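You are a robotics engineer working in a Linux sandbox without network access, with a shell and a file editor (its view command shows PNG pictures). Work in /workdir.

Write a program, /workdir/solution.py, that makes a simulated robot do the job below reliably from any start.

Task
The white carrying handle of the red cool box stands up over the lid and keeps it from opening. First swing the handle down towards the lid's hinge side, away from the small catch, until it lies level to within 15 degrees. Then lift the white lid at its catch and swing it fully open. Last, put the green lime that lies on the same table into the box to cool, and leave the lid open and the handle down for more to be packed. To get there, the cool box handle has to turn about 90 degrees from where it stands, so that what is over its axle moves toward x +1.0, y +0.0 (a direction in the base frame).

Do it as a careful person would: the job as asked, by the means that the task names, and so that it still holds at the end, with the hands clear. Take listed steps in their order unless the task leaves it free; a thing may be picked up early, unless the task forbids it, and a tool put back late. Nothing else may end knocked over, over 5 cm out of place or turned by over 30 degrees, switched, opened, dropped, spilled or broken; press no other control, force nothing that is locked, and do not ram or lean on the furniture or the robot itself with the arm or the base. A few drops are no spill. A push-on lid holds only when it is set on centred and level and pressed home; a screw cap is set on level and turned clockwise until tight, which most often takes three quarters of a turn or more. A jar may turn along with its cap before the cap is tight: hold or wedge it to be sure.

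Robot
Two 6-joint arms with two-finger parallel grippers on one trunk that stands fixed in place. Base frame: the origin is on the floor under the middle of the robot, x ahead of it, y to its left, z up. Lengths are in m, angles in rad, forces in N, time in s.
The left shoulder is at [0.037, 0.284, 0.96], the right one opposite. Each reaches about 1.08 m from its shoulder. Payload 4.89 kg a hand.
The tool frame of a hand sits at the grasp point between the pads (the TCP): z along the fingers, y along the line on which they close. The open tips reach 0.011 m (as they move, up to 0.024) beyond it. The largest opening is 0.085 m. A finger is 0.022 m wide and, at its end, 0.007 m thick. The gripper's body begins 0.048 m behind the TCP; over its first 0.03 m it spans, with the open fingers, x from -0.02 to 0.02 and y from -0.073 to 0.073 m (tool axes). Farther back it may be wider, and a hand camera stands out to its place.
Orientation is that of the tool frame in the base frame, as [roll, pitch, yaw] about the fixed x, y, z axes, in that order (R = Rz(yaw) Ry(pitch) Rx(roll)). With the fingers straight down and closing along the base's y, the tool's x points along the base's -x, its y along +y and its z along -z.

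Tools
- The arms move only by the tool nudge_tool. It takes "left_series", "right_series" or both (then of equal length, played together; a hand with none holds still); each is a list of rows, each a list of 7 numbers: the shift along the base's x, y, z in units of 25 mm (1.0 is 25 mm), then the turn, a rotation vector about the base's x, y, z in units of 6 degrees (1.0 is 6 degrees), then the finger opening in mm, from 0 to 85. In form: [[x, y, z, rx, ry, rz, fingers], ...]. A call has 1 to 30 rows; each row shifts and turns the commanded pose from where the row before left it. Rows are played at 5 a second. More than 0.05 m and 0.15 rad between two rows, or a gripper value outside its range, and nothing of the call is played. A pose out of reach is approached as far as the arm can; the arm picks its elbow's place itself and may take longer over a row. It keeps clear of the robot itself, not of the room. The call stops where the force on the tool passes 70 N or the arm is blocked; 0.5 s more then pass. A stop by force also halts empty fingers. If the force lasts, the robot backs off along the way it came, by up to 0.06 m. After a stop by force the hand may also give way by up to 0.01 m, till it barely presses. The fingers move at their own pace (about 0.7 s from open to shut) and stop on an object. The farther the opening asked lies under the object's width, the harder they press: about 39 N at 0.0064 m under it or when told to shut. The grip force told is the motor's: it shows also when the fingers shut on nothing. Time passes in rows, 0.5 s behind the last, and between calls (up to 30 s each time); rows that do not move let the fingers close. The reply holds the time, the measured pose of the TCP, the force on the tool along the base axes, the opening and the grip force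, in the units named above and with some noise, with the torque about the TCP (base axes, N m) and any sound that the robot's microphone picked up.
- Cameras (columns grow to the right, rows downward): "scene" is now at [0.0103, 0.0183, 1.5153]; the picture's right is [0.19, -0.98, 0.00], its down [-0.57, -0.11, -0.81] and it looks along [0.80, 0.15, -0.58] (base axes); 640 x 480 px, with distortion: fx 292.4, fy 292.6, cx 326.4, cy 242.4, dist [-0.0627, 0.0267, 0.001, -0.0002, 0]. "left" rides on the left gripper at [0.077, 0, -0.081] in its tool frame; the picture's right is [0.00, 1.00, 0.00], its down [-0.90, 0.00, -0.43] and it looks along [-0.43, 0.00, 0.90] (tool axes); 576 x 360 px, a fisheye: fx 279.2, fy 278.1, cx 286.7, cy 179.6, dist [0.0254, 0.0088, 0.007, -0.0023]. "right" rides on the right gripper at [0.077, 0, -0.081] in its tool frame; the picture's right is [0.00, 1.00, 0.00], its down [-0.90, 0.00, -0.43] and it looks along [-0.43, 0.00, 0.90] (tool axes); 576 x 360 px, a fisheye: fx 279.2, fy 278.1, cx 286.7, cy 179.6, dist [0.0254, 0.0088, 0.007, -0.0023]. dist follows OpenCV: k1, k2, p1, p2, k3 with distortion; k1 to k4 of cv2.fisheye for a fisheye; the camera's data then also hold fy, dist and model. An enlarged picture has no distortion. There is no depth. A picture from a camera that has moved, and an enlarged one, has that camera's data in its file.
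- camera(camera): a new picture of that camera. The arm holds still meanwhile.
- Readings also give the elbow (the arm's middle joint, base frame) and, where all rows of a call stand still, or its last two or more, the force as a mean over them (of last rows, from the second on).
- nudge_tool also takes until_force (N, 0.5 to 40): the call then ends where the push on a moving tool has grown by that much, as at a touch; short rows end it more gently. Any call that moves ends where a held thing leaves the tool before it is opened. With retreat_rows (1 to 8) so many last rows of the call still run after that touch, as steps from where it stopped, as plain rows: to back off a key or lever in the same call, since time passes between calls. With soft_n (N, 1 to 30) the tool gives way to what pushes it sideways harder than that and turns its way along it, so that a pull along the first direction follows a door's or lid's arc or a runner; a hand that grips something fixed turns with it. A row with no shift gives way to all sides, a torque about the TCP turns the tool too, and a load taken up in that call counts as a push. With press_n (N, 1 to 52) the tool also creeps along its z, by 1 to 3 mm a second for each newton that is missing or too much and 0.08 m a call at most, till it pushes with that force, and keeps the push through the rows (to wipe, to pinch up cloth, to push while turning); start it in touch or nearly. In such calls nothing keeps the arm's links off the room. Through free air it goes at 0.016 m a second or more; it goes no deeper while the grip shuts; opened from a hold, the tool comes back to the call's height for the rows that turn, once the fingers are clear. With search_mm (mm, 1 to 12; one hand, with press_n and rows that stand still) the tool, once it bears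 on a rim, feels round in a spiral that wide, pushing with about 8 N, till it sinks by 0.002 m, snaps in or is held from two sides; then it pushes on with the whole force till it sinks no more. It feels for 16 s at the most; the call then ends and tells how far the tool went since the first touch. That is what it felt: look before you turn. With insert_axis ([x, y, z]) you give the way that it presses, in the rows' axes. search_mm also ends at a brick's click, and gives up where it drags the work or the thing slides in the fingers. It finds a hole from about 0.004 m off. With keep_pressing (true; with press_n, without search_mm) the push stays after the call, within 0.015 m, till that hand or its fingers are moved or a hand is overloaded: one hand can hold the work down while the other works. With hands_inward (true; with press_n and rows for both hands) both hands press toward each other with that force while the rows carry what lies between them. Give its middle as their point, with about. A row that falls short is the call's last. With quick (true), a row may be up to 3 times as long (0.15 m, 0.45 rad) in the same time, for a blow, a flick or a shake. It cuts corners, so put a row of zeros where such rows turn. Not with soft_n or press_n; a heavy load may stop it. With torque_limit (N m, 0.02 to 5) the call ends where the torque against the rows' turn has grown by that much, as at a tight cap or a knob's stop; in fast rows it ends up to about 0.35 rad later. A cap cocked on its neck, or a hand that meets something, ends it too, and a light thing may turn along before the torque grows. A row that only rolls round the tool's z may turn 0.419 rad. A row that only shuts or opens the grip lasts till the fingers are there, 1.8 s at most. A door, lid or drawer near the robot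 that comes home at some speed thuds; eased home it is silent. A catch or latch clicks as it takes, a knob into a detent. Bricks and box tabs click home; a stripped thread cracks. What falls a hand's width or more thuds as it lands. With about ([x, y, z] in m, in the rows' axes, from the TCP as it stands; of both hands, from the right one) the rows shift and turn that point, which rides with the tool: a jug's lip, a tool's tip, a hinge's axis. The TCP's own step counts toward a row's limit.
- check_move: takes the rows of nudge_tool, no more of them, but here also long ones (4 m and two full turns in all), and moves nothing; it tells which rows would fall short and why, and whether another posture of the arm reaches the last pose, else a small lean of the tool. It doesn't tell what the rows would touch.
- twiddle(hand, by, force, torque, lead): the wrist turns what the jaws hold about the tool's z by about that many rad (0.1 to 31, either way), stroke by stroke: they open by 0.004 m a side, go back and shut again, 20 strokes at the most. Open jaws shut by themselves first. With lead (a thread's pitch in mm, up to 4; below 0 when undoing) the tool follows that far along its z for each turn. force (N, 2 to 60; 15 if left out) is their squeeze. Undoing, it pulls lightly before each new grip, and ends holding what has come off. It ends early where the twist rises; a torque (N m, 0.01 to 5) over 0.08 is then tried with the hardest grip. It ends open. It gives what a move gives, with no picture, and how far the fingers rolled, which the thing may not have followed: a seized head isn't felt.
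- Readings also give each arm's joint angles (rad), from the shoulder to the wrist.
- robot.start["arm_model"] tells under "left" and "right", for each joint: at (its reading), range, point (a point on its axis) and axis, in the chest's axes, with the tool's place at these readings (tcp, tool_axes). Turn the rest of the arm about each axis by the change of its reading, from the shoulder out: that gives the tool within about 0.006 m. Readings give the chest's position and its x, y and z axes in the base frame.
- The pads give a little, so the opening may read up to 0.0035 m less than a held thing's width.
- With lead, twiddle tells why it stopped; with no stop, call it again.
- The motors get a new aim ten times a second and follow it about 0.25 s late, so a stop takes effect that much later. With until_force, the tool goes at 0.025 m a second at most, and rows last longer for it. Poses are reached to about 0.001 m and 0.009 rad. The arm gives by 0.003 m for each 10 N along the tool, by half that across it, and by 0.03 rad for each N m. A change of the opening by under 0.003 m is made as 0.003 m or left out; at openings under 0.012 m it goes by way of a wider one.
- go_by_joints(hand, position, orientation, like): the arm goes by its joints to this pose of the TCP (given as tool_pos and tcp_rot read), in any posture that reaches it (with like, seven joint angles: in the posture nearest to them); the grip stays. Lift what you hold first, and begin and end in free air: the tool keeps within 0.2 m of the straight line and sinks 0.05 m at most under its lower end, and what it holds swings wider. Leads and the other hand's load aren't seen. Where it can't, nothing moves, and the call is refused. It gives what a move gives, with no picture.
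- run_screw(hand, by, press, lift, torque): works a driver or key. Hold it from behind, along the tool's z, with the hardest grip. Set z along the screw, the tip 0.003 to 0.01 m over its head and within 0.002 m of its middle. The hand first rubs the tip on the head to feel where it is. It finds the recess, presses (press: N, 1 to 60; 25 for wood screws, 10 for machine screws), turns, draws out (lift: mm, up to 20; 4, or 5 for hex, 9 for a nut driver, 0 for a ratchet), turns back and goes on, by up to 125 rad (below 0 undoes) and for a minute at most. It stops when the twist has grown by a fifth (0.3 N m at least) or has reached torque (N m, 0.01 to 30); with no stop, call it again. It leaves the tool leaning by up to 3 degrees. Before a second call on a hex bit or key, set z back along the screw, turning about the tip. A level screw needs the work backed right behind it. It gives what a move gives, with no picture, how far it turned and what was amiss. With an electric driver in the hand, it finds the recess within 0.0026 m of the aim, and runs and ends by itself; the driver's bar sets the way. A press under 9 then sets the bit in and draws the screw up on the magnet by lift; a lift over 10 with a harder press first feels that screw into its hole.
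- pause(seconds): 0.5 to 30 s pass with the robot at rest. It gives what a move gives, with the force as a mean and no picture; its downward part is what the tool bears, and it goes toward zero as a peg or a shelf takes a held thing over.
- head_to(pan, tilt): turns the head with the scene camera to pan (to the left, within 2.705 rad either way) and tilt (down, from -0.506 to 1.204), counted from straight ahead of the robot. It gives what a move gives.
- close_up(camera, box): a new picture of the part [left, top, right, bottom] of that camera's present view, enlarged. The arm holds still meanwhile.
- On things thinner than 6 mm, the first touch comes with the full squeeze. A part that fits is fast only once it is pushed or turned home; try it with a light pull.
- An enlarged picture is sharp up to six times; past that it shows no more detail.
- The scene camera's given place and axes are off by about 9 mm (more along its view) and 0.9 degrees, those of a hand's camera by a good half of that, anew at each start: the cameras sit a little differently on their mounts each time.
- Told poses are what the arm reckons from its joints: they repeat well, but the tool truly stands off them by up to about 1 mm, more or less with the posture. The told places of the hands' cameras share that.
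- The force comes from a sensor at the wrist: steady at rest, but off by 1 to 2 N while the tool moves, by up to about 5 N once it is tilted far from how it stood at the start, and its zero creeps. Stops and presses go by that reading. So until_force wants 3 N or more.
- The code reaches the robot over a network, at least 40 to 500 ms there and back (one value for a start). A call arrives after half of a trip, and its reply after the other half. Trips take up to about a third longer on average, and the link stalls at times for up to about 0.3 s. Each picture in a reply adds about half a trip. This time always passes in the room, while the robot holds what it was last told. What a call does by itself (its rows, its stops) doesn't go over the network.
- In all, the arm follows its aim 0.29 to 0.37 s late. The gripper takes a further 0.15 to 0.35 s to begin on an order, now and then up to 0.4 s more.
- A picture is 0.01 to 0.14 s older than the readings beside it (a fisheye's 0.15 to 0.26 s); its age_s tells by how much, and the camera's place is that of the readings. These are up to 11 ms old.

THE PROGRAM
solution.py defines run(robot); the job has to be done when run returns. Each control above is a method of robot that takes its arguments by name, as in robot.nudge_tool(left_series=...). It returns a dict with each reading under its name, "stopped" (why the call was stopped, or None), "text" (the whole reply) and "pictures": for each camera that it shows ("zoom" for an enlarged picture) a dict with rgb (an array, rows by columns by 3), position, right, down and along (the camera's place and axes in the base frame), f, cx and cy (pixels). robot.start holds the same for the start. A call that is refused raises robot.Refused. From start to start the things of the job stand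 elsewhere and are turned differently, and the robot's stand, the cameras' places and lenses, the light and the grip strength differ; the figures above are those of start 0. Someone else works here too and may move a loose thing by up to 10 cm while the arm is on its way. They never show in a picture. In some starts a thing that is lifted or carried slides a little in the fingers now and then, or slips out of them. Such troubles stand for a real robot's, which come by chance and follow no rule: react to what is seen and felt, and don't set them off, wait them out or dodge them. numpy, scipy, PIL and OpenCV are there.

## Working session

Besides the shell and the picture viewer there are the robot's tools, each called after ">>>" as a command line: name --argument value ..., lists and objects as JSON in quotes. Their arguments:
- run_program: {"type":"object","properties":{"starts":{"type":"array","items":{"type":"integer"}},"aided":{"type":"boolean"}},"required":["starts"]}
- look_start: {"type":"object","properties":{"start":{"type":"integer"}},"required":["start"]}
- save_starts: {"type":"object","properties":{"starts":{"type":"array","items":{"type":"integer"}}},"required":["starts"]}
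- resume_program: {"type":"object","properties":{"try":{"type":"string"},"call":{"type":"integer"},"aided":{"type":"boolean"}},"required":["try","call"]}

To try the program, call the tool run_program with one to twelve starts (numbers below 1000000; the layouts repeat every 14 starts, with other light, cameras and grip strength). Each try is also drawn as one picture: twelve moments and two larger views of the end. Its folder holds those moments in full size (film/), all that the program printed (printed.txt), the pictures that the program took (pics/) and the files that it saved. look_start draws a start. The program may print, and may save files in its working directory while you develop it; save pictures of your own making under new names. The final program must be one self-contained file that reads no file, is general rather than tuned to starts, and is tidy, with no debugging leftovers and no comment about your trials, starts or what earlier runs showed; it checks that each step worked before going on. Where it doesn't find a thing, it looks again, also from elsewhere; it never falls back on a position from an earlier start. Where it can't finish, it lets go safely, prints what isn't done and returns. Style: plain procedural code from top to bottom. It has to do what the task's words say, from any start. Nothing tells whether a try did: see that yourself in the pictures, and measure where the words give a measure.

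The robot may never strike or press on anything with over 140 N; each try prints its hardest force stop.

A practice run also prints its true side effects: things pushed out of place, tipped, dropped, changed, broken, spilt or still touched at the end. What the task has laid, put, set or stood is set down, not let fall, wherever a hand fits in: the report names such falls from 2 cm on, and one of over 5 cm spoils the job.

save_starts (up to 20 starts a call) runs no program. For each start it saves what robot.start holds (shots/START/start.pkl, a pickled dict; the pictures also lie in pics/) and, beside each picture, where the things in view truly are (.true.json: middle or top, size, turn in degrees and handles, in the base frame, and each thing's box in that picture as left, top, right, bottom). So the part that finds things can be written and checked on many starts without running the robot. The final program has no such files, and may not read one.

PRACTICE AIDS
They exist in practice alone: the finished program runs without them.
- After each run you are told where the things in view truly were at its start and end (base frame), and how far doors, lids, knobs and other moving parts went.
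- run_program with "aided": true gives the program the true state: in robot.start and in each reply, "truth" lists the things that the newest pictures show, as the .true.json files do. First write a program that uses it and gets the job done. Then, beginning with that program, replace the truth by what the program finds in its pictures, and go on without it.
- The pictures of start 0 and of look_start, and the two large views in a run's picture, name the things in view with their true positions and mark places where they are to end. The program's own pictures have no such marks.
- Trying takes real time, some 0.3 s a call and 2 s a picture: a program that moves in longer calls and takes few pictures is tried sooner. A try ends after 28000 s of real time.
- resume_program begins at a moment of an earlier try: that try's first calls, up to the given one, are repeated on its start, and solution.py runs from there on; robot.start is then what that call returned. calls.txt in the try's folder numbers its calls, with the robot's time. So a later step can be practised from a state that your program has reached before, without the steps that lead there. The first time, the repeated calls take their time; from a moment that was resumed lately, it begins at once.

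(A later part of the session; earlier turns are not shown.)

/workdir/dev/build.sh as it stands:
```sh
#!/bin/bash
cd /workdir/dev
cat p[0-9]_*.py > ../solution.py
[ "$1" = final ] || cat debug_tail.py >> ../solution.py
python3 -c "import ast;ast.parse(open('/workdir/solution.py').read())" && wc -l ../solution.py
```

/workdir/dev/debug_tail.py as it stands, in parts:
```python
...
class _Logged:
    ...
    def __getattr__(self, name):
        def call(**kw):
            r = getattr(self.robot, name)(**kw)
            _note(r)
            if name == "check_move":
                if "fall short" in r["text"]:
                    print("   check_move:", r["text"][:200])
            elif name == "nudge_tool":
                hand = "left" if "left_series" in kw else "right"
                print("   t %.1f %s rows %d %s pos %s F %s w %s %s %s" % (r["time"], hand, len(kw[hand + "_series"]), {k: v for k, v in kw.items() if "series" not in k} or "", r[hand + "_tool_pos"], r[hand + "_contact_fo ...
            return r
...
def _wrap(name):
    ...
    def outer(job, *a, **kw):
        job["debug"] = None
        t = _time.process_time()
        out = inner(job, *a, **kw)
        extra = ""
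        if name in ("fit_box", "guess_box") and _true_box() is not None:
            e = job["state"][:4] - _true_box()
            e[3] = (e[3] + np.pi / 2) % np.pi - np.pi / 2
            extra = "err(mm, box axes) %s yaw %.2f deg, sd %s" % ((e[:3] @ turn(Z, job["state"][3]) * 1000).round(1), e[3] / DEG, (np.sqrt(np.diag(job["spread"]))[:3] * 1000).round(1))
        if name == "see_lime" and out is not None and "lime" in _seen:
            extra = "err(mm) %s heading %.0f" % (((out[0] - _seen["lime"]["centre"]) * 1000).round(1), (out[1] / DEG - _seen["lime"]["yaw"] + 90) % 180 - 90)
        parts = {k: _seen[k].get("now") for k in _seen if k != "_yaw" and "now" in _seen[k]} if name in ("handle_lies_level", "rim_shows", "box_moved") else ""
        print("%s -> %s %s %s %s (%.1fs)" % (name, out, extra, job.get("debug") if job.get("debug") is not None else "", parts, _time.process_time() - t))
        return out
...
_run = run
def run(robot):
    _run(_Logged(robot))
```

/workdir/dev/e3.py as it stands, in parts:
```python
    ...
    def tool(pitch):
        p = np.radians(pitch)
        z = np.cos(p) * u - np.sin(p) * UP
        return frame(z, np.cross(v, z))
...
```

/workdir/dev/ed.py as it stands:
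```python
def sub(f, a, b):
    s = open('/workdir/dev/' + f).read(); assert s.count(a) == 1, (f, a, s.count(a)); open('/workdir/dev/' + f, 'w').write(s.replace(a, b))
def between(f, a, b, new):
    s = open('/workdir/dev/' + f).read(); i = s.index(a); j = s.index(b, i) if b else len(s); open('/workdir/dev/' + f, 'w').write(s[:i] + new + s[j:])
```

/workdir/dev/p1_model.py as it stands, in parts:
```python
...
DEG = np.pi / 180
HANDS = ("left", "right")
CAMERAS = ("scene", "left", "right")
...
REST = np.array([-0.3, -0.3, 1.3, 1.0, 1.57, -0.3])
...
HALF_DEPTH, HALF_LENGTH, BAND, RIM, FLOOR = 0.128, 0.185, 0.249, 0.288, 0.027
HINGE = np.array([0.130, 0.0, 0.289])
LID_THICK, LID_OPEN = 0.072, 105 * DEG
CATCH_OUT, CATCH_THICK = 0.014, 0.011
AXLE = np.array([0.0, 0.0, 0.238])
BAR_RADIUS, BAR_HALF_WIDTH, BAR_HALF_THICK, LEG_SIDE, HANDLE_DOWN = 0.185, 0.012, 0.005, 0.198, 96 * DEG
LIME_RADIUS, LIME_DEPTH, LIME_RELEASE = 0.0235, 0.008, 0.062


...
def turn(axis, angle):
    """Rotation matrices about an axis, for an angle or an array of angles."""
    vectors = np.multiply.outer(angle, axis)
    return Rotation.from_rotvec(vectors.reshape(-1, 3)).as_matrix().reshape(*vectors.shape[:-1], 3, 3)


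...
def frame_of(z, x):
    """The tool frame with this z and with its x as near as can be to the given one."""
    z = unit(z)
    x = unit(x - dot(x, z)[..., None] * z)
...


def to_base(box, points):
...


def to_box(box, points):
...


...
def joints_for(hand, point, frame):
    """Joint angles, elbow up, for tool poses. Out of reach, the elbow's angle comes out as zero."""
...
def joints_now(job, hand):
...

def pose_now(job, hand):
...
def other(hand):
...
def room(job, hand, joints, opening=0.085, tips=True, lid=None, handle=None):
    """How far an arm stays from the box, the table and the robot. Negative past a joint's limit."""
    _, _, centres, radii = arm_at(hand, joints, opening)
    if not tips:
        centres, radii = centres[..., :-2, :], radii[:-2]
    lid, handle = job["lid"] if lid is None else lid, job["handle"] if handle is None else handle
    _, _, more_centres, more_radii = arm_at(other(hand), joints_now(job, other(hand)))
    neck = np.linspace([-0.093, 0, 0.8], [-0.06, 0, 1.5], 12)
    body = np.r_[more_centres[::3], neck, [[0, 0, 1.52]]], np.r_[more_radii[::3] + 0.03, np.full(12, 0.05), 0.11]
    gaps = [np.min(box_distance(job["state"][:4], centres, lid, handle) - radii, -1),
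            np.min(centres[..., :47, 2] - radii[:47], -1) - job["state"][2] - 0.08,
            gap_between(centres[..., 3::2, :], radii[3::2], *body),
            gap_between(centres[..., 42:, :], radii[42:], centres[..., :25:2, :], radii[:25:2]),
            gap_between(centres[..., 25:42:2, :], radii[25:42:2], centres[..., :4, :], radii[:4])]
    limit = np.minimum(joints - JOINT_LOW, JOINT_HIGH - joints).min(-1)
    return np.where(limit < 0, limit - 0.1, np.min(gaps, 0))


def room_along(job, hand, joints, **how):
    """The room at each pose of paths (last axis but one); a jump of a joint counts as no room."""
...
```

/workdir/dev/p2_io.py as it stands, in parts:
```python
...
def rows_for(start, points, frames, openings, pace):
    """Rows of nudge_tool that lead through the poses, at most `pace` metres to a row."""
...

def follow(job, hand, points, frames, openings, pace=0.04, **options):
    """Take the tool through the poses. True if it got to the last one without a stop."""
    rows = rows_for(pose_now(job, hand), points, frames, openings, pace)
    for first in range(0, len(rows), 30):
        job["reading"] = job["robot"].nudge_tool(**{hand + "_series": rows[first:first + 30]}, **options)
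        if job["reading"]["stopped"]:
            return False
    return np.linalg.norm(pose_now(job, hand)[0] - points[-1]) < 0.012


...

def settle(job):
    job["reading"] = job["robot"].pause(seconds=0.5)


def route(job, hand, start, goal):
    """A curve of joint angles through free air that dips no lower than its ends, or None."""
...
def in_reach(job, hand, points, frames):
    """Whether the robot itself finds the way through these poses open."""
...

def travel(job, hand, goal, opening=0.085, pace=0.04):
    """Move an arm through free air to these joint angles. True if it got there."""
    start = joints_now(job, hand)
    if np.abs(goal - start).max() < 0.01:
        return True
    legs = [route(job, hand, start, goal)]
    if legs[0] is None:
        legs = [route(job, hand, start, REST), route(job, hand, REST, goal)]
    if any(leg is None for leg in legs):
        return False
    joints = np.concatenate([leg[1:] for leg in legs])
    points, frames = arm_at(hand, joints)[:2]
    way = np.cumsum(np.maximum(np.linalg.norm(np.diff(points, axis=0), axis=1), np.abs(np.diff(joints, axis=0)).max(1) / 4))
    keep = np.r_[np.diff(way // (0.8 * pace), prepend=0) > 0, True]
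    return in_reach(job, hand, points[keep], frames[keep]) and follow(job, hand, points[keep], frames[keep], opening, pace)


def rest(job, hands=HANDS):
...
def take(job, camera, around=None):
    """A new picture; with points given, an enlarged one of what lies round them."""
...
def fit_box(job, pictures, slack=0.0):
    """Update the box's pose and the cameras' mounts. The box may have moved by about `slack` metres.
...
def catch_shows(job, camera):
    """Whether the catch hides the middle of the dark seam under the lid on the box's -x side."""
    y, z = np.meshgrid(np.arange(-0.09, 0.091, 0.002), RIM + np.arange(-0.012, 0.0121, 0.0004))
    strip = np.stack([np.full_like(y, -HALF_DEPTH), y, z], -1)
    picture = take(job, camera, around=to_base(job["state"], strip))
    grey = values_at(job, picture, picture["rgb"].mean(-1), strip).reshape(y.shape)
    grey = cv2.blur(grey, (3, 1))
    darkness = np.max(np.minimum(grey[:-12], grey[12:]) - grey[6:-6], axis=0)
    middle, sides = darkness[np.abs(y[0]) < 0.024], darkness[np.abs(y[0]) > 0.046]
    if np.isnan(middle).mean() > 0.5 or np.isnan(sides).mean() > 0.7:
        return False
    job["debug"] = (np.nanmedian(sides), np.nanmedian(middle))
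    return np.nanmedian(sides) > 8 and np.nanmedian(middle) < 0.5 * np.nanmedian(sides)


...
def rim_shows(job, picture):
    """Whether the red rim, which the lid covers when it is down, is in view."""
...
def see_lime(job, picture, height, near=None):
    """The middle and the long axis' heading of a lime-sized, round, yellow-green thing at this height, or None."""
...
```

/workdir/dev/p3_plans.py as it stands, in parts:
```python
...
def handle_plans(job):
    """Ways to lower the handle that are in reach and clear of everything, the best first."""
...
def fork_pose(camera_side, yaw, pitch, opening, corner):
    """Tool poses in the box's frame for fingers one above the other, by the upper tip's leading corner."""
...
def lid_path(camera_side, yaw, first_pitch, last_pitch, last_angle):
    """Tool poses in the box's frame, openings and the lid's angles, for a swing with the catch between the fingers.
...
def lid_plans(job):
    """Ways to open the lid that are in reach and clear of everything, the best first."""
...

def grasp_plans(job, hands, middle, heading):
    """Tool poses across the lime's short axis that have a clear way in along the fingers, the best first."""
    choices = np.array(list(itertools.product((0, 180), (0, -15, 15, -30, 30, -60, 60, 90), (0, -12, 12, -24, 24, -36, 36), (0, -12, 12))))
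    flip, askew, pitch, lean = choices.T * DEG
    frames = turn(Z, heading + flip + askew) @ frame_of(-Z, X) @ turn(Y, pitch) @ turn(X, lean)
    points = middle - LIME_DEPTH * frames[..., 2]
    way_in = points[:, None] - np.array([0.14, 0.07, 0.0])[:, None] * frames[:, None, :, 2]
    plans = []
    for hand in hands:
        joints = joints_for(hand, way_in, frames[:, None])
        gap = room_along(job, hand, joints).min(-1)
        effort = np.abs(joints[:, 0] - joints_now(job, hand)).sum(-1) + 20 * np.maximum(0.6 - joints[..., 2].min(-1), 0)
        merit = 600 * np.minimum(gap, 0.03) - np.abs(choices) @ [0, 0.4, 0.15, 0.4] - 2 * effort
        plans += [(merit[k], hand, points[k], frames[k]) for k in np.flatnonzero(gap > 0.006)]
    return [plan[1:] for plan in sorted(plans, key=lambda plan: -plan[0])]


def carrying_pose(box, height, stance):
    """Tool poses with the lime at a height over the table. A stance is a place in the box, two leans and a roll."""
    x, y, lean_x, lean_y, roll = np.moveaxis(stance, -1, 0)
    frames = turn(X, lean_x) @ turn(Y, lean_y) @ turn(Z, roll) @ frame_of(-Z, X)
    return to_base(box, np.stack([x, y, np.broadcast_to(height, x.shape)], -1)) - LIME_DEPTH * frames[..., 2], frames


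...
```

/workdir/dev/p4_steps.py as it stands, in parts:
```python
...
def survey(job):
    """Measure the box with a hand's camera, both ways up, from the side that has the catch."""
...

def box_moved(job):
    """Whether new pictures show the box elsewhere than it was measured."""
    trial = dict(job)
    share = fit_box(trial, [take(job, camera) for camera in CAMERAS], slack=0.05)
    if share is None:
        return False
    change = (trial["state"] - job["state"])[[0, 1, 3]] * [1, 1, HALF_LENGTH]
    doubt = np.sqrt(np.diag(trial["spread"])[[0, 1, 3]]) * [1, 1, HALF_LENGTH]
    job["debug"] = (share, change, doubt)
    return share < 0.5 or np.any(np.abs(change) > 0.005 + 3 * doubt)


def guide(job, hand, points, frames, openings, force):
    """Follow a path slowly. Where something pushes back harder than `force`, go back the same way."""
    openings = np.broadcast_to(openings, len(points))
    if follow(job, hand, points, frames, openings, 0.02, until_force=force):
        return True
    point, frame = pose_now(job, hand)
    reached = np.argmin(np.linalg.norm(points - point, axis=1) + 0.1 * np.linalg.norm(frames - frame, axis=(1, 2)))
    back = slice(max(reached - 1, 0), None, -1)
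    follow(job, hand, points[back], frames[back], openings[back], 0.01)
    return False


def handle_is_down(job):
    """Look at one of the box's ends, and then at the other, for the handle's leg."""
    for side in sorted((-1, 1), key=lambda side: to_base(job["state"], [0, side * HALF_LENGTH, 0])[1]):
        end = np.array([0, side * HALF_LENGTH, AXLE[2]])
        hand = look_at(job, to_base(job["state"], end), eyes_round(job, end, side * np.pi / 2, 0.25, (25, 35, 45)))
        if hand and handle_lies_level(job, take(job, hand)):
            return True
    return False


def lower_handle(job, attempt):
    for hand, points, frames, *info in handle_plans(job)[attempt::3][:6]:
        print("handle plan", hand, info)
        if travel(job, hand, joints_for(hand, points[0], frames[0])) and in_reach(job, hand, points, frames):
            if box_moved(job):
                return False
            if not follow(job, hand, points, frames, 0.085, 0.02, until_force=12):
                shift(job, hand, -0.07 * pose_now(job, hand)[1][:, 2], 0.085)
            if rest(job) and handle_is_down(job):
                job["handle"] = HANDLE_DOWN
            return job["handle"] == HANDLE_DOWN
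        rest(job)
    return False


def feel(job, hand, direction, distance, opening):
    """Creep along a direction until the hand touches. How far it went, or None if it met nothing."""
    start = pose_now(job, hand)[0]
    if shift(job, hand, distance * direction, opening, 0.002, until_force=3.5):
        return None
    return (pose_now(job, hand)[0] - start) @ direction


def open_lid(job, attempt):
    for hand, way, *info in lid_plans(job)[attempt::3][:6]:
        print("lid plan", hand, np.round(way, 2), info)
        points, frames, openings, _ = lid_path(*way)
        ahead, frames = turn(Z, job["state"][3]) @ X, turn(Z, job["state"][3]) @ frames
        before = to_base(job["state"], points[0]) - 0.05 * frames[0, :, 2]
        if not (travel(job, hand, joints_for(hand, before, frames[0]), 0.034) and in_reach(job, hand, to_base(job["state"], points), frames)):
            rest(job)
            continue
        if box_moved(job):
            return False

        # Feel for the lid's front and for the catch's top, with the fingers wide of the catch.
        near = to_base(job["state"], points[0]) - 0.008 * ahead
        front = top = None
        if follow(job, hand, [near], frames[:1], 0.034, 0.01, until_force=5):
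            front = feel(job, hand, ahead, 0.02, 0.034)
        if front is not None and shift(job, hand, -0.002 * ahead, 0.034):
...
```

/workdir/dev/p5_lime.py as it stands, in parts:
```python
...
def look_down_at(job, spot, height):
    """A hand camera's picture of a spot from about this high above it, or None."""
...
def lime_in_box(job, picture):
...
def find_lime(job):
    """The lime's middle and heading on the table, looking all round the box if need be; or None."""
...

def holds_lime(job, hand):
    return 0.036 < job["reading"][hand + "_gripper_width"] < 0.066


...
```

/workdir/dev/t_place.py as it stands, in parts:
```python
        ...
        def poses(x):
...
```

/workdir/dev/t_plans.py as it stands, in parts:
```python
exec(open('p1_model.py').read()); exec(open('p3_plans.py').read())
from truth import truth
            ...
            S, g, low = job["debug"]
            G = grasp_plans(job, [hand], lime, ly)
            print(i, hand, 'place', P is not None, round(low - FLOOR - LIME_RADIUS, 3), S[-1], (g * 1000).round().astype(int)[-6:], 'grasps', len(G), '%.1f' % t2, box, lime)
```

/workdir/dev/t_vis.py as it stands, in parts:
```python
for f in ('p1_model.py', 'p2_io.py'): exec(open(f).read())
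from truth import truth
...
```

```bash
cd /workdir/dev; python3 - <<'E'
from ed import *
sub('p2_io.py', "    grey = cv2.blur(grey, (3, 1))\n", "")
between('p2_io.py', "def follow(job", "def settle(job)", '''def follow(job, hand, points, frames, pace=0.02, openings=None, **options):
    """Take the tool through the poses. True if it got to the last one without a stop."""
    rows = rows_for(pose_now(job, hand), points, frames, job["opening"][hand] if openings is None else openings, pace)
    for first in range(0, len(rows), 30):
        job["reading"] = job["robot"].nudge_tool(**{hand + "_series": rows[first:first + 30]}, **options)
        if job["reading"]["stopped"]:
            return False
    return np.linalg.norm(pose_now(job, hand)[0] - points[-1]) < 0.012


def shift(job, hand, by, pace=0.02, **options):
    point, frame = pose_now(job, hand)
    return follow(job, hand, [point + by], [frame], pace, **options)


def draw_back(job, hand, distance, pace=0.02):
    return shift(job, hand, -distance * pose_now(job, hand)[1][:, 2], pace)


def set_fingers(job, hand, opening):
    job["opening"][hand] = opening
    job["reading"] = job["robot"].nudge_tool(**{hand + "_series": [[0, 0, 0, 0, 0, 0, 1000 * opening]]})
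    settle(job)


''')
sub('p2_io.py', "def travel(job, hand, goal, opening=0.085, pace=0.04):", "def travel(job, hand, goal, pace=0.04):")
sub('p2_io.py', "follow(job, hand, points[keep], frames[keep], opening, pace)", "follow(job, hand, points[keep], frames[keep], pace)")
between('p3_plans.py', "def carrying_pose(", None, '''def carrying_pose(box, stance):
    """Tool poses for stances: the lime's place in the box's frame, then two leans and the roll of the tool."""
    lean_x, lean_y, roll = np.moveaxis(stance[..., 3:], -1, 0)
    frames = turn(X, lean_x) @ turn(Y, lean_y) @ turn(Z, roll) @ frame_of(-Z, X)
    return to_base(box, stance[..., :3]) - LIME_DEPTH * frames[..., 2], frames


def best_stance(job, hand, usual, spread, merit_of, rounds):
    """Search round a stance for the best one over the box's floor. Returns its merit, the stance and its room."""
    random, middle, width = np.random.default_rng(0), usual, np.array(spread)
    for _ in range(rounds):
        stances = middle + width * random.normal(size=(160, 6))
        stances[:, :3] = np.clip(stances[:, :3], [-0.07, -0.12, FLOOR + LIME_RADIUS - 0.005], [0.07, 0.12, 1])
        joints = joints_for(hand, *carrying_pose(job["state"][:4], stances))
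        gaps = room(job, hand, joints, LIME_RELEASE)
        merits = merit_of(stances, gaps) + 0.02 * np.minimum(joints[:, 2], 0.5)
        best = np.argsort(-merits)[:16]
        middle, width = stances[best].mean(0), 0.35 * width + 0.8 * stances[best].std(0)
    return merits[best[0]], stances[best[0]], gaps[best[0]]


def lowering_plan(job, hand):
    """Tool poses from over the open box down to its floor, or as near to it as the arm clears the rim; or None.

    The box is about as deep as the hand is long, so the way is built level by level from the bottom up.
    """
    def deep(stances, gaps):
        return 4 * np.minimum(gaps - RIM_GAP, 0) + 0.3 * np.minimum(gaps, 0.02) - stances[:, 2]

    def roomy(stances, gaps):
        return np.minimum(gaps, 0.03) - 0.001 * np.sum(((stances - way[-1]) / [0.008, 0.008, 1, 0.04, 0.04, 0.06]) ** 2, -1)

    guesses = [np.array([-0.03, y, 0.07, lean, 0.2, roll * DEG])
               for (y, lean), roll in itertools.product(((0.02, -0.25), (-0.07, 0.0), (0.02, 0.25)), (0, 120, 240))]
    bottoms = [best_stance(job, hand, guess, [0.03, 0.04, 0.02, 0.15, 0.15, 0.8], deep, 16) for guess in guesses]
    for _, bottom, gap in sorted(bottoms, key=lambda found: -found[0])[:4]:
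        way, gaps = [bottom], [gap]
        for height in np.r_[np.arange(bottom[2] + 0.02, RIM + 0.06, 0.02), RIM + 0.08]:
            _, stance, gap = best_stance(job, hand, np.r_[way[-1][:2], height, way[-1][3:]], [0.008, 0.008, 0, 0.04, 0.04, 0.06], roomy, 5)
            way, gaps = way + [stance], gaps + [gap]
        job["debug"] = (np.array(way[::-1]), np.array(gaps[::-1]), bottom[2])
        if min(gaps) > RIM_GAP - 0.001 and bottom[2] < FLOOR + LIME_RADIUS + 0.035:
            return carrying_pose(job["state"][:4], np.array(way[::-1]))
    return None
''')
sub('p1_model.py', "LIME_RADIUS, LIME_DEPTH, LIME_RELEASE = 0.0235, 0.008, 0.062\n", "LIME_RADIUS, LIME_DEPTH, LIME_RELEASE, LIME_GRIP, RIM_GAP = 0.0235, 0.008, 0.06, 5.0, 0.004\n")
sub('p3_plans.py', "def grasp_plans(job, hands, middle, heading):", "def grasp_plans(job, hand, middle, heading):")
between('p3_plans.py', "    plans = []\n    for hand in hands:\n        joints = joints_for(hand, way_in", "\n\ndef carrying_pose", '''    joints = joints_for(hand, way_in, frames[:, None])
    gaps = room_along(job, hand, joints).min(-1)
    effort = np.abs(joints[:, 0] - joints_now(job, hand)).sum(-1) + 20 * np.maximum(0.6 - joints[..., 2].min(-1), 0)
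    merits = 600 * np.minimum(gaps, 0.03) - np.abs(choices) @ [0, 0.4, 0.15, 0.4] - 2 * effort
    return [(points[k], frames[k]) for k in np.argsort(-merits) if gaps[k] > 0.008]
''')
between('p4_steps.py', "def box_moved(job):", "    if share is None", '''def box_moved(job, hand):
    """Whether the head's and the idle hand's cameras show the box elsewhere than it was measured."""
    trial = dict(job)
    share = fit_box(trial, [take(job, "scene"), take(job, other(hand))], slack=0.05)
''')
between('p4_steps.py', "def guide(", "def handle_is_down", "")
between('p4_steps.py', "def lower_handle(", None, '''def lower_handle(job, attempt):
    """Tip the handle over toward the hinge, let it down on a finger and see that it lies level."""
    if attempt and handle_is_down(job):
        job["handle"] = HANDLE_DOWN
        return True
    for hand, points, frames, *info in handle_plans(job)[attempt:][:12:2]:
        print("handle plan", hand, info)
        if rest(job) and travel(job, hand, joints_for(hand, points[0], frames[0])) and in_reach(job, hand, points, frames):
            if box_moved(job, hand):
                return False
            if not follow(job, hand, points, frames, until_force=12):
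                draw_back(job, hand, 0.07)
            if rest(job) and handle_is_down(job):
                job["handle"] = HANDLE_DOWN
            break
    return job["handle"] == HANDLE_DOWN


def feel_catch(job, hand, way):
    """Touch the lid's front and then the catch's top, and put the box's pose right by that. False if one is missed."""
    ahead = turn(Z, job["state"][3]) @ X
    point, frame = fork_pose(*way[:3], FORK_WIDE, [-HALF_DEPTH - 0.002, 0, HINGE[2] + CATCH_THICK])
    touching = to_base(job["state"], point)
    if not follow(job, hand, [touching - 0.008 * ahead + 0.008 * Z], [turn(Z, job["state"][3]) @ frame], 0.01, until_force=5):
        return False
    if shift(job, hand, 0.02 * ahead, 0.002, until_force=3.5):
        return False
    shift(job, hand, -0.002 * ahead)
    if shift(job, hand, -0.018 * Z, 0.002, until_force=3.5):
        return False
    error = pose_now(job, hand)[0] - touching
    print("touch error", error @ ahead, error[2])
    job["state"][:3] += (error @ ahead) * ahead + error[2] * Z
    job["spread"][2], job["spread"][:, 2] = 0, 0
    job["spread"][2, 2] = 0.0005**2
    return True


def swing_lid(job, hand, way):
    """Swing the lid open with the catch between the fingers. If it resists, ease it shut again."""
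    points, frames, openings, _ = lid_path(*way)
    points, frames = to_base(job["state"], points), turn(Z, job["state"][3]) @ frames
    if follow(job, hand, points, frames, openings=openings, until_force=14):
        job["lid"], job["opening"][hand] = LID_OPEN, openings[-1]
    else:
        back = slice(np.argmin(np.linalg.norm(points - pose_now(job, hand)[0], axis=1)), None, -1)
        follow(job, hand, points[back], frames[back], openings=openings[back], until_force=25)


def open_lid(job, attempt):
    """Open the lid by its catch and see that it stays open."""
    for hand, way, *info in lid_plans(job)[attempt:][:24:4]:
        print("lid plan", hand, np.round(way, 2), info)
        points, frames = lid_path(*way)[:2]
        points, frames = to_base(job["state"], points), turn(Z, job["state"][3]) @ frames
        before = joints_for(hand, points[0] - 0.05 * frames[0, :, 2], frames[0])
        if rest(job) and travel(job, hand, before) and in_reach(job, hand, points, frames):
            if box_moved(job, hand):
                return False
            set_fingers(job, hand, FORK_WIDE)
            if feel_catch(job, hand, way):
                swing_lid(job, hand, way)
            draw_back(job, hand, 0.045)
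            rest(job)
            set_fingers(job, hand, 0.085)
            job["lid"] = LID_OPEN if any(rim_shows(job, take(job, camera)) for camera in CAMERAS) else 0.0
            break
    return job["lid"] == LID_OPEN
''')
sub('p1_model.py', "CATCH_OUT, CATCH_THICK = 0.014, 0.011", "CATCH_OUT, CATCH_THICK, FORK_WIDE = 0.014, 0.0105, 0.034")
between('p5_lime.py', "def holds_lime(", None, '''def grip_lime(job, hand):
    """Close by small steps until the fingers press lightly, as a full squeeze crushes a lime. False if they are empty."""
    while job["reading"][hand + "_grasp_force"] < LIME_GRIP:
        if job["opening"][hand] < 0.034:
            return False
        set_fingers(job, hand, min(job["opening"][hand] - 0.0032, 0.056))
    return True


def hover_over(job, hands, lime):
    """Bring a hand over the lime, ready to go in along its fingers. Returns that hand, or None."""
    for hand in hands:
        for point, frame in grasp_plans(job, hand, *lime)[:18:3]:
            if rest(job, [other(hand)]) and travel(job, hand, joints_for(hand, point - 0.14 * frame[:, 2], frame)):
                return hand
    return None


def pick_lime(job, hands):
    """Take the lime, looking again on the way in, since it may be moved. Returns the hand that holds it, or None."""
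    lime = None
    for tries in range(10):
        lime = lime or (rest(job) and find_lime(job))
        hand = lime and hover_over(job, hands, lime)
        if not hand:
            return None
        frame = pose_now(job, hand)[1]
        for back in (0.06, 0.0, None):
            settle(job)
            expected, lime = lime, see_lime(job, take(job, hand), job["state"][2] + LIME_RADIUS, near=lime[0])
            if not lime or np.linalg.norm(lime[0] - expected[0]) > 0.012:
                break
            if back == 0.06 and abs(np.sin(lime[1] - expected[1])) > 0.25 + 0.1 * tries:
                break
            if back is None:
                if grip_lime(job, hand):
                    job["taken"] = (hand, *pose_now(job, hand))
                    return hand
                set_fingers(job, hand, 0.085)
            elif not follow(job, hand, [lime[0] - (LIME_DEPTH + back) * frame[:, 2]], [frame], until_force=8):
                break
        if back != 0.06:
            draw_back(job, hand, 0.08)
    return None


def set_lime_down(job, hand, points, frames):
    """Carry the lime over the box, lower it as far as it goes, let go there and come back up."""
    draw_back(job, hand, 0.06, 0.01)
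    if not (grip_lime(job, hand) and travel(job, hand, joints_for(hand, points[0], frames[0]), 0.025)):
        return
    if not grip_lime(job, hand) or box_moved(job, hand) or not in_reach(job, hand, points, frames):
        return
    if follow(job, hand, points[:-2], frames[:-2], until_force=8):
        follow(job, hand, points[-2:], frames[-2:], 0.003, until_force=3.5)
    point = pose_now(job, hand)[0]
    print("release", point[2] - points[-1, 2], to_box(job["state"], point))
    if point[2] < job["state"][2] + FLOOR + LIME_RADIUS + LIME_DEPTH + 0.04:
        set_fingers(job, hand, LIME_RELEASE)
        job["taken"] = None
    above = points[:, 2] > min(point[2] + 0.003, points[1, 2])
    follow(job, hand, points[above][::-1], frames[above][::-1], 0.015)


def let_go(job):
    """Set the lime back where it was taken if a hand still has it, then open the hands and draw them clear."""
    if job["taken"] and grip_lime(job, job["taken"][0]):
        hand, point, frame = job["taken"]
        if not travel(job, hand, joints_for(hand, point - 0.06 * frame[:, 2], frame), 0.025):
            return
        follow(job, hand, [point], [frame], 0.004, until_force=4)
        set_fingers(job, hand, 0.085)
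        draw_back(job, hand, 0.08)
    job["taken"] = None
    rest(job)
    for hand in HANDS:
        if job["opening"][hand] < 0.085:
            set_fingers(job, hand, 0.085)


def put_lime_in(job, attempt):
    """Put the lime into the box, with the hand that reaches deepest into it, and see that it lies there."""
    ways = {hand: lowering_plan(job, hand) for hand in HANDS}
    hands = sorted((hand for hand in HANDS[::-1] if ways[hand]), key=lambda hand: round(ways[hand][0][-1, 2] / 0.004))
    print("depths", {h: ways[h][0][-1, 2] - job["state"][2] - FLOOR - LIME_RADIUS - LIME_DEPTH for h in hands})
    hand = pick_lime(job, hands)
    if hand:
        set_lime_down(job, hand, *ways[hand])
        if not job["taken"] and lime_in_box(job, take(job, hand)):
            return True
        let_go(job)
    return not job["taken"] and lime_in_box(job, look_down_at(job, to_base(job["state"], [0, 0, FLOOR]), 0.45))
''')
E
cat > p9_run.py <<'E'


# ---------------------------------------------------------------- the job

def run(robot):
    job = {"robot": robot, "reading": robot.start, "state": np.zeros(22), "spread": np.eye(22), "catch known": False,
           "handle": 0.0, "lid": 0.0, "opening": dict.fromkeys(HANDS, 0.085), "taken": None}
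    to_do = [(lower_handle, "swing the handle down"), (open_lid, "open the lid"), (put_lime_in, "put the lime into the box")]
    measured, attempt = False, 0
    while to_do and attempt < 5:
        try:
            measured = measured or survey(job)
            done = measured and rest(job) and to_do[0][0](job, attempt)
            let_go(job)
        except robot.Refused as refusal:
            print("Refused:", refusal)
            done = False
        to_do, measured, attempt = (to_do[1:], True, 0) if done else (to_do, False, attempt + 1)
    print("Not done: " + ", ".join(name for _, name in to_do) + "." if to_do else "Done.")
E
sed -i 's/grasp_plans(job, \[hand\]/grasp_plans(job, hand/' t_plans.py; python3 t_plans.py q | cut -c1-130; ./build.sh
```

```text
0 left place True -0.005 [-0.029 -0.059  0.046  0.151  0.291  1.868] [31 31 30 28 23 14] grasps 0 1.1 [ 0.576  0.192  0.75  -0.015
0 right place True 0.012 [-0.046  0.02   0.063 -0.286  0.136 -0.291] [21 18 15 13 12  4] grasps 134 0.8 [ 0.576  0.192  0.75  -0.0
1 left place True -0.005 [-0.031 -0.035  0.046  0.174  0.323  1.772] [28 27 27 26 24 17] grasps 0 0.9 [0.556 0.207 0.75  0.192] [ 
1 right place True 0.008 [-0.058  0.015  0.058 -0.33   0.21  -0.096] [18 17 15 13 12  4] grasps 140 0.8 [0.556 0.207 0.75  0.192] 
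2 left place True -0.005 [-0.027 -0.04   0.046  0.094  0.279  1.959] [27 27 26 26 22 14] grasps 56 0.9 [0.665 0.171 0.75  0.34 ] [
2 right place True 0.016 [-0.04  -0.074  0.066 -0.01   0.362  2.099] [30 29 28 26 15  4] grasps 138 0.9 [0.665 0.171 0.75  0.34 ] 
3 left place True -0.005 [-0.03  -0.065  0.046  0.205  0.266  1.451] [30 29 28 27 20 11] grasps 0 0.9 [ 0.531  0.143  0.75  -0.261
3 right place True 0.003 [-0.029 -0.009  0.054 -0.331  0.118 -0.767] [26 25 24 20 17  4] grasps 24 0.9 [ 0.531  0.143  0.75  -0.26
4 left place True 0.035 [-0.016 -0.001  0.085  0.234  0.386  2.088] [27 24 21 16 11  4] grasps 0 0.8 [0.606 0.228 0.75  1.496] [ 0
4 right place True 0.017 [-0.039 -0.011  0.068 -0.027  0.314  1.004] [24 24 23 19 16  4] grasps 132 0.8 [0.606 0.228 0.75  1.496] 
5 left place True -0.005 [-0.023 -0.058  0.046  0.171  0.278  2.28 ] [32 32 31 29 22 13] grasps 0 0.8 [0.619 0.232 0.75  0.011] [ 
5 right place True 0.017 [-0.038 -0.091  0.067 -0.038  0.365  2.014] [32 31 30 27 14  5] grasps 131 0.9 [0.619 0.232 0.75  0.011] 
6 left place True -0.005 [-0.022 -0.035  0.046  0.118  0.291  2.043] [29 29 28 27 26 18] grasps 0 0.9 [0.623 0.193 0.75  0.266] [ 
6 right place True 0.02 [-0.047 -0.072  0.071 -0.012  0.397  1.912] [29 28 27 25 18  8] grasps 134 0.9 [0.623 0.193 0.75  0.266] [
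7 left place True -0.005 [-0.026 -0.038  0.046  0.183  0.243  1.916] [31 31 30 30 25 16] grasps 0 1.0 [ 0.55   0.008  0.75  -0.015
7 right place True -0.005 [-0.022  0.024  0.046 -0.228  0.212  4.171] [31 30 30 31 24 14] grasps 85 1.0 [ 0.55   0.008  0.75  -0.0
8 left place True -0.005 [-0.022 -0.034  0.046  0.118  0.302  1.361] [32 31 30 29 27 18] grasps 80 1.0 [0.641 0.234 0.75  0.336] [
8 right place True 0.015 [-0.043 -0.079  0.066 -0.061  0.355  2.108] [30 29 28 25 15  4] grasps 138 0.9 [0.641 0.234 0.75  0.336] 
9 left place True -0.005 [-0.026 -0.061  0.046  0.141  0.282  1.523] [28 27 27 26 23 13] grasps 38 0.8 [ 0.586  0.215  0.75  -0.03
9 right place True 0.021 [-0.03  -0.08   0.072  0.052  0.346  1.741] [31 30 29 28 18  5] grasps 138 0.8 [ 0.586  0.215  0.75  -0.0
10 left place True -0.005 [-0.023 -0.053  0.046  0.099  0.301  2.028] [30 29 28 27 26 17] grasps 65 0.8 [0.578 0.268 0.75  0.285] 
10 right place True 0.015 [-0.038 -0.084  0.066 -0.08   0.335  2.043] [30 29 28 26 15  4] grasps 136 0.8 [0.578 0.268 0.75  0.285]
11 left place True -0.005 [-0.027 -0.069  0.046  0.239  0.246  1.217] [28 28 27 24 14  5] grasps 0 0.9 [ 0.503  0.157  0.75  -0.39
11 right place True 0.01 [-0.025 -0.014  0.061 -0.353  0.064  5.491] [26 22 19 16 13  4] grasps 75 0.9 [ 0.503  0.157  0.75  -0.39
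12 left place True -0.005 [-0.03  -0.035  0.046  0.054  0.329  1.727] [31 31 30 29 26 18] grasps 0 0.9 [0.598 0.291 0.75  0.437] [
12 right place True 0.015 [-0.047 -0.078  0.066 -0.079  0.322  1.93 ] [28 28 27 24 15  4] grasps 141 0.9 [0.598 0.291 0.75  0.437]
13 left place True -0.005 [-0.029 -0.053  0.046  0.211  0.247  1.397] [28 28 27 26 24 15] grasps 0 0.9 [ 0.488  0.036  0.75  -0.25
13 right place True -0.0 [-0.04   0.01   0.05  -0.248  0.19  -0.737] [24 23 22 20 16  4] grasps 130 0.9 [ 0.488  0.036  0.75  -0.2
1045 ../solution.py
```

```bash
cd /workdir/dev; python3 - <<'E'
from ed import *
sub('p1_model.py', '''            np.min(centres[..., :47, 2] - radii[:47], -1) - job["state"][2] - 0.08,
''', '''            np.min(centres[..., :42, 2] - radii[:42], -1) - job["state"][2] - 0.08,
            np.min(centres[..., 42:54, 2] - radii[42:54], -1) - job["state"][2] - 0.01,
''')
sub('p3_plans.py', "(0, -12, 12, -24, 24, -36, 36)", "np.arange(-48, 49, 12)")
E
cat >> t_plans.py <<'E'
    if 'G' in sys.argv[1]:
        for hand in HANDS:
            G = grasp_plans(job, hand, lime, ly)
            if G:
                p, f = G[0]; q = joints_for(hand, p - 0.14 * f[:, 2], f); top = lowering_plan(job, hand)
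                r1 = route(job, hand, REST, q); r2 = route(job, hand, joints_for(hand, p - 0.06 * f[:, 2], f), joints_for(hand, top[0][0], top[1][0]))
                r3 = route(job, hand, joints_for(hand, p - 0.06 * f[:, 2], f), REST)
                print(i, hand, len(G), f[:, 2], round(np.degrees(np.arctan2(f[1, 1], f[0, 1]) - ly) % 180 - 90), round(float(room(job, hand, joints_for(hand, p, f))), 3), [r is not None for r in (r1, r2, r3)])
E
sed -i "1s/.*/for f in ('p1_model.py', 'p2_io.py', 'p3_plans.py'): exec(open(f).read())/" t_plans.py; python3 t_plans.py G; ./build.sh
```

```text
0 right 323 [ 0.  0. -1.] 0 0.062 [True, True, True]
1 right 302 [ 0.  0. -1.] 0 0.061 [True, True, True]
2 left 97 [ 0.207 -0.022 -0.978] 0 0.048 [True, True, True]
2 right 340 [ 0.  0. -1.] 0 0.062 [True, True, True]
3 right 104 [ 0.178  0.366 -0.914] 0 0.037 [True, True, True]
4 right 269 [ 0.  0. -1.] 0 0.061 [True, True, True]
5 left 43 [ 0.581  0.19  -0.791] -7 0.036 [True, True, True]
5 right 289 [ 0.  0. -1.] 0 0.062 [True, True, True]
6 left 32 [ 0.593 -0.149 -0.791] 22 0.017 [True, True, True]
6 right 315 [ 0.  0. -1.] 0 0.062 [True, True, True]
7 right 208 [-0.011  0.208 -0.978] 0 0.048 [True, True, True]
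8 left 126 [-0.107 -0.178 -0.978] 0 0.035 [True, True, True]
8 right 339 [ 0.  0. -1.] 0 0.062 [True, True, True]
9 left 89 [ 0.078  0.193 -0.978] 0 0.02 [True, True, True]
9 right 317 [ 0.  0. -1.] 0 0.062 [True, True, True]
10 left 138 [ 0.144  0.15  -0.978] 0 0.048 [True, True, True]
10 right 332 [ 0.  0. -1.] 0 0.062 [True, True, True]
11 right 195 [ 0.  0. -1.] 0 0.05 [True, True, True]
12 left 8 [ 0.575  0.208 -0.791] 67 0.02 [True, True, True]
12 right 312 [ 0.  0. -1.] 0 0.061 [True, True, True]
13 right 242 [ 0.  0. -1.] 0 0.063 [True, True, True]
1046 ../solution.py
```

```bash
cd /workdir/dev; python3 - <<'E'
from ed import *
sub('p3_plans.py', "    return [(points[k], frames[k]) for k in np.argsort(-merits) if gaps[k] > 0.008]", "    return [(merits[k], points[k], frames[k]) for k in np.argsort(-merits) if gaps[k] > 0.008]")
sub('p3_plans.py', "that have a clear way in along the fingers, the best first.", "that have a clear way in along the fingers, with their merits, the best first.")
between('p5_lime.py', "def hover_over(", "def pick_lime", '''def hover_over(job, ways, lime):
    """Bring a hand over the lime, by preference the one that reaches deeper into the box. Returns that hand, or None."""
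    plans = [(merit - 1200 * ways[hand][0][-1, 2], hand, point, frame)
             for hand in HANDS if ways[hand] for merit, point, frame in grasp_plans(job, hand, *lime)[:15:3]]
    for _, hand, point, frame in sorted(plans, key=lambda plan: -plan[0]):
        if rest(job, [other(hand)]) and travel(job, hand, joints_for(hand, point - 0.14 * frame[:, 2], frame)):
            return hand
    return None


''')
sub('p5_lime.py', "def pick_lime(job, hands):", "def pick_lime(job, ways):")
sub('p5_lime.py', "hover_over(job, hands, lime)\n", "hover_over(job, ways, lime)\n")
between('p5_lime.py', "    hands = sorted((hand for", "    if hand:\n        set_lime", '''    print("depths", {h: ways[h][0][-1, 2] - job["state"][2] - FLOOR - LIME_RADIUS - LIME_DEPTH for h in HANDS if ways[h]})
    hand = pick_lime(job, ways)
''')
sub('p5_lime.py', "Put the lime into the box, with the hand that reaches deepest into it, and see", "Put the lime into the box and see")
sub('debug_tail.py', '''F %s w %s %s %s" %''', '''F %s w %s g %s %s %s" %''')
sub('debug_tail.py', '''r[hand + "_gripper_width"], r["stopped"] or "",''', '''r[hand + "_gripper_width"], r[hand + "_grasp_force"], (r["stopped"] or "")[:90],''')
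sub('debug_tail.py', '''job.get("debug") if job.get("debug") is not None else "",''', '''str(job.get("debug") if job.get("debug") is not None else "").replace("np.float64", "").replace("np.float32", "").replace("np.int64", "").replace("array", "").replace(", dtype=float32", ""),''')
sub('debug_tail.py', '''    _run(_Logged(robot))''', '''    _run(_Logged(robot))
    print("\\n" * 3000)''')
sub('debug_tail.py', '''    print("\\n" * 3000)''', '''''')
sub('t_plans.py', "p, f = G[0];", "_, p, f = G[0];")
E
./build.sh
```

```text
1047 ../solution.py
```

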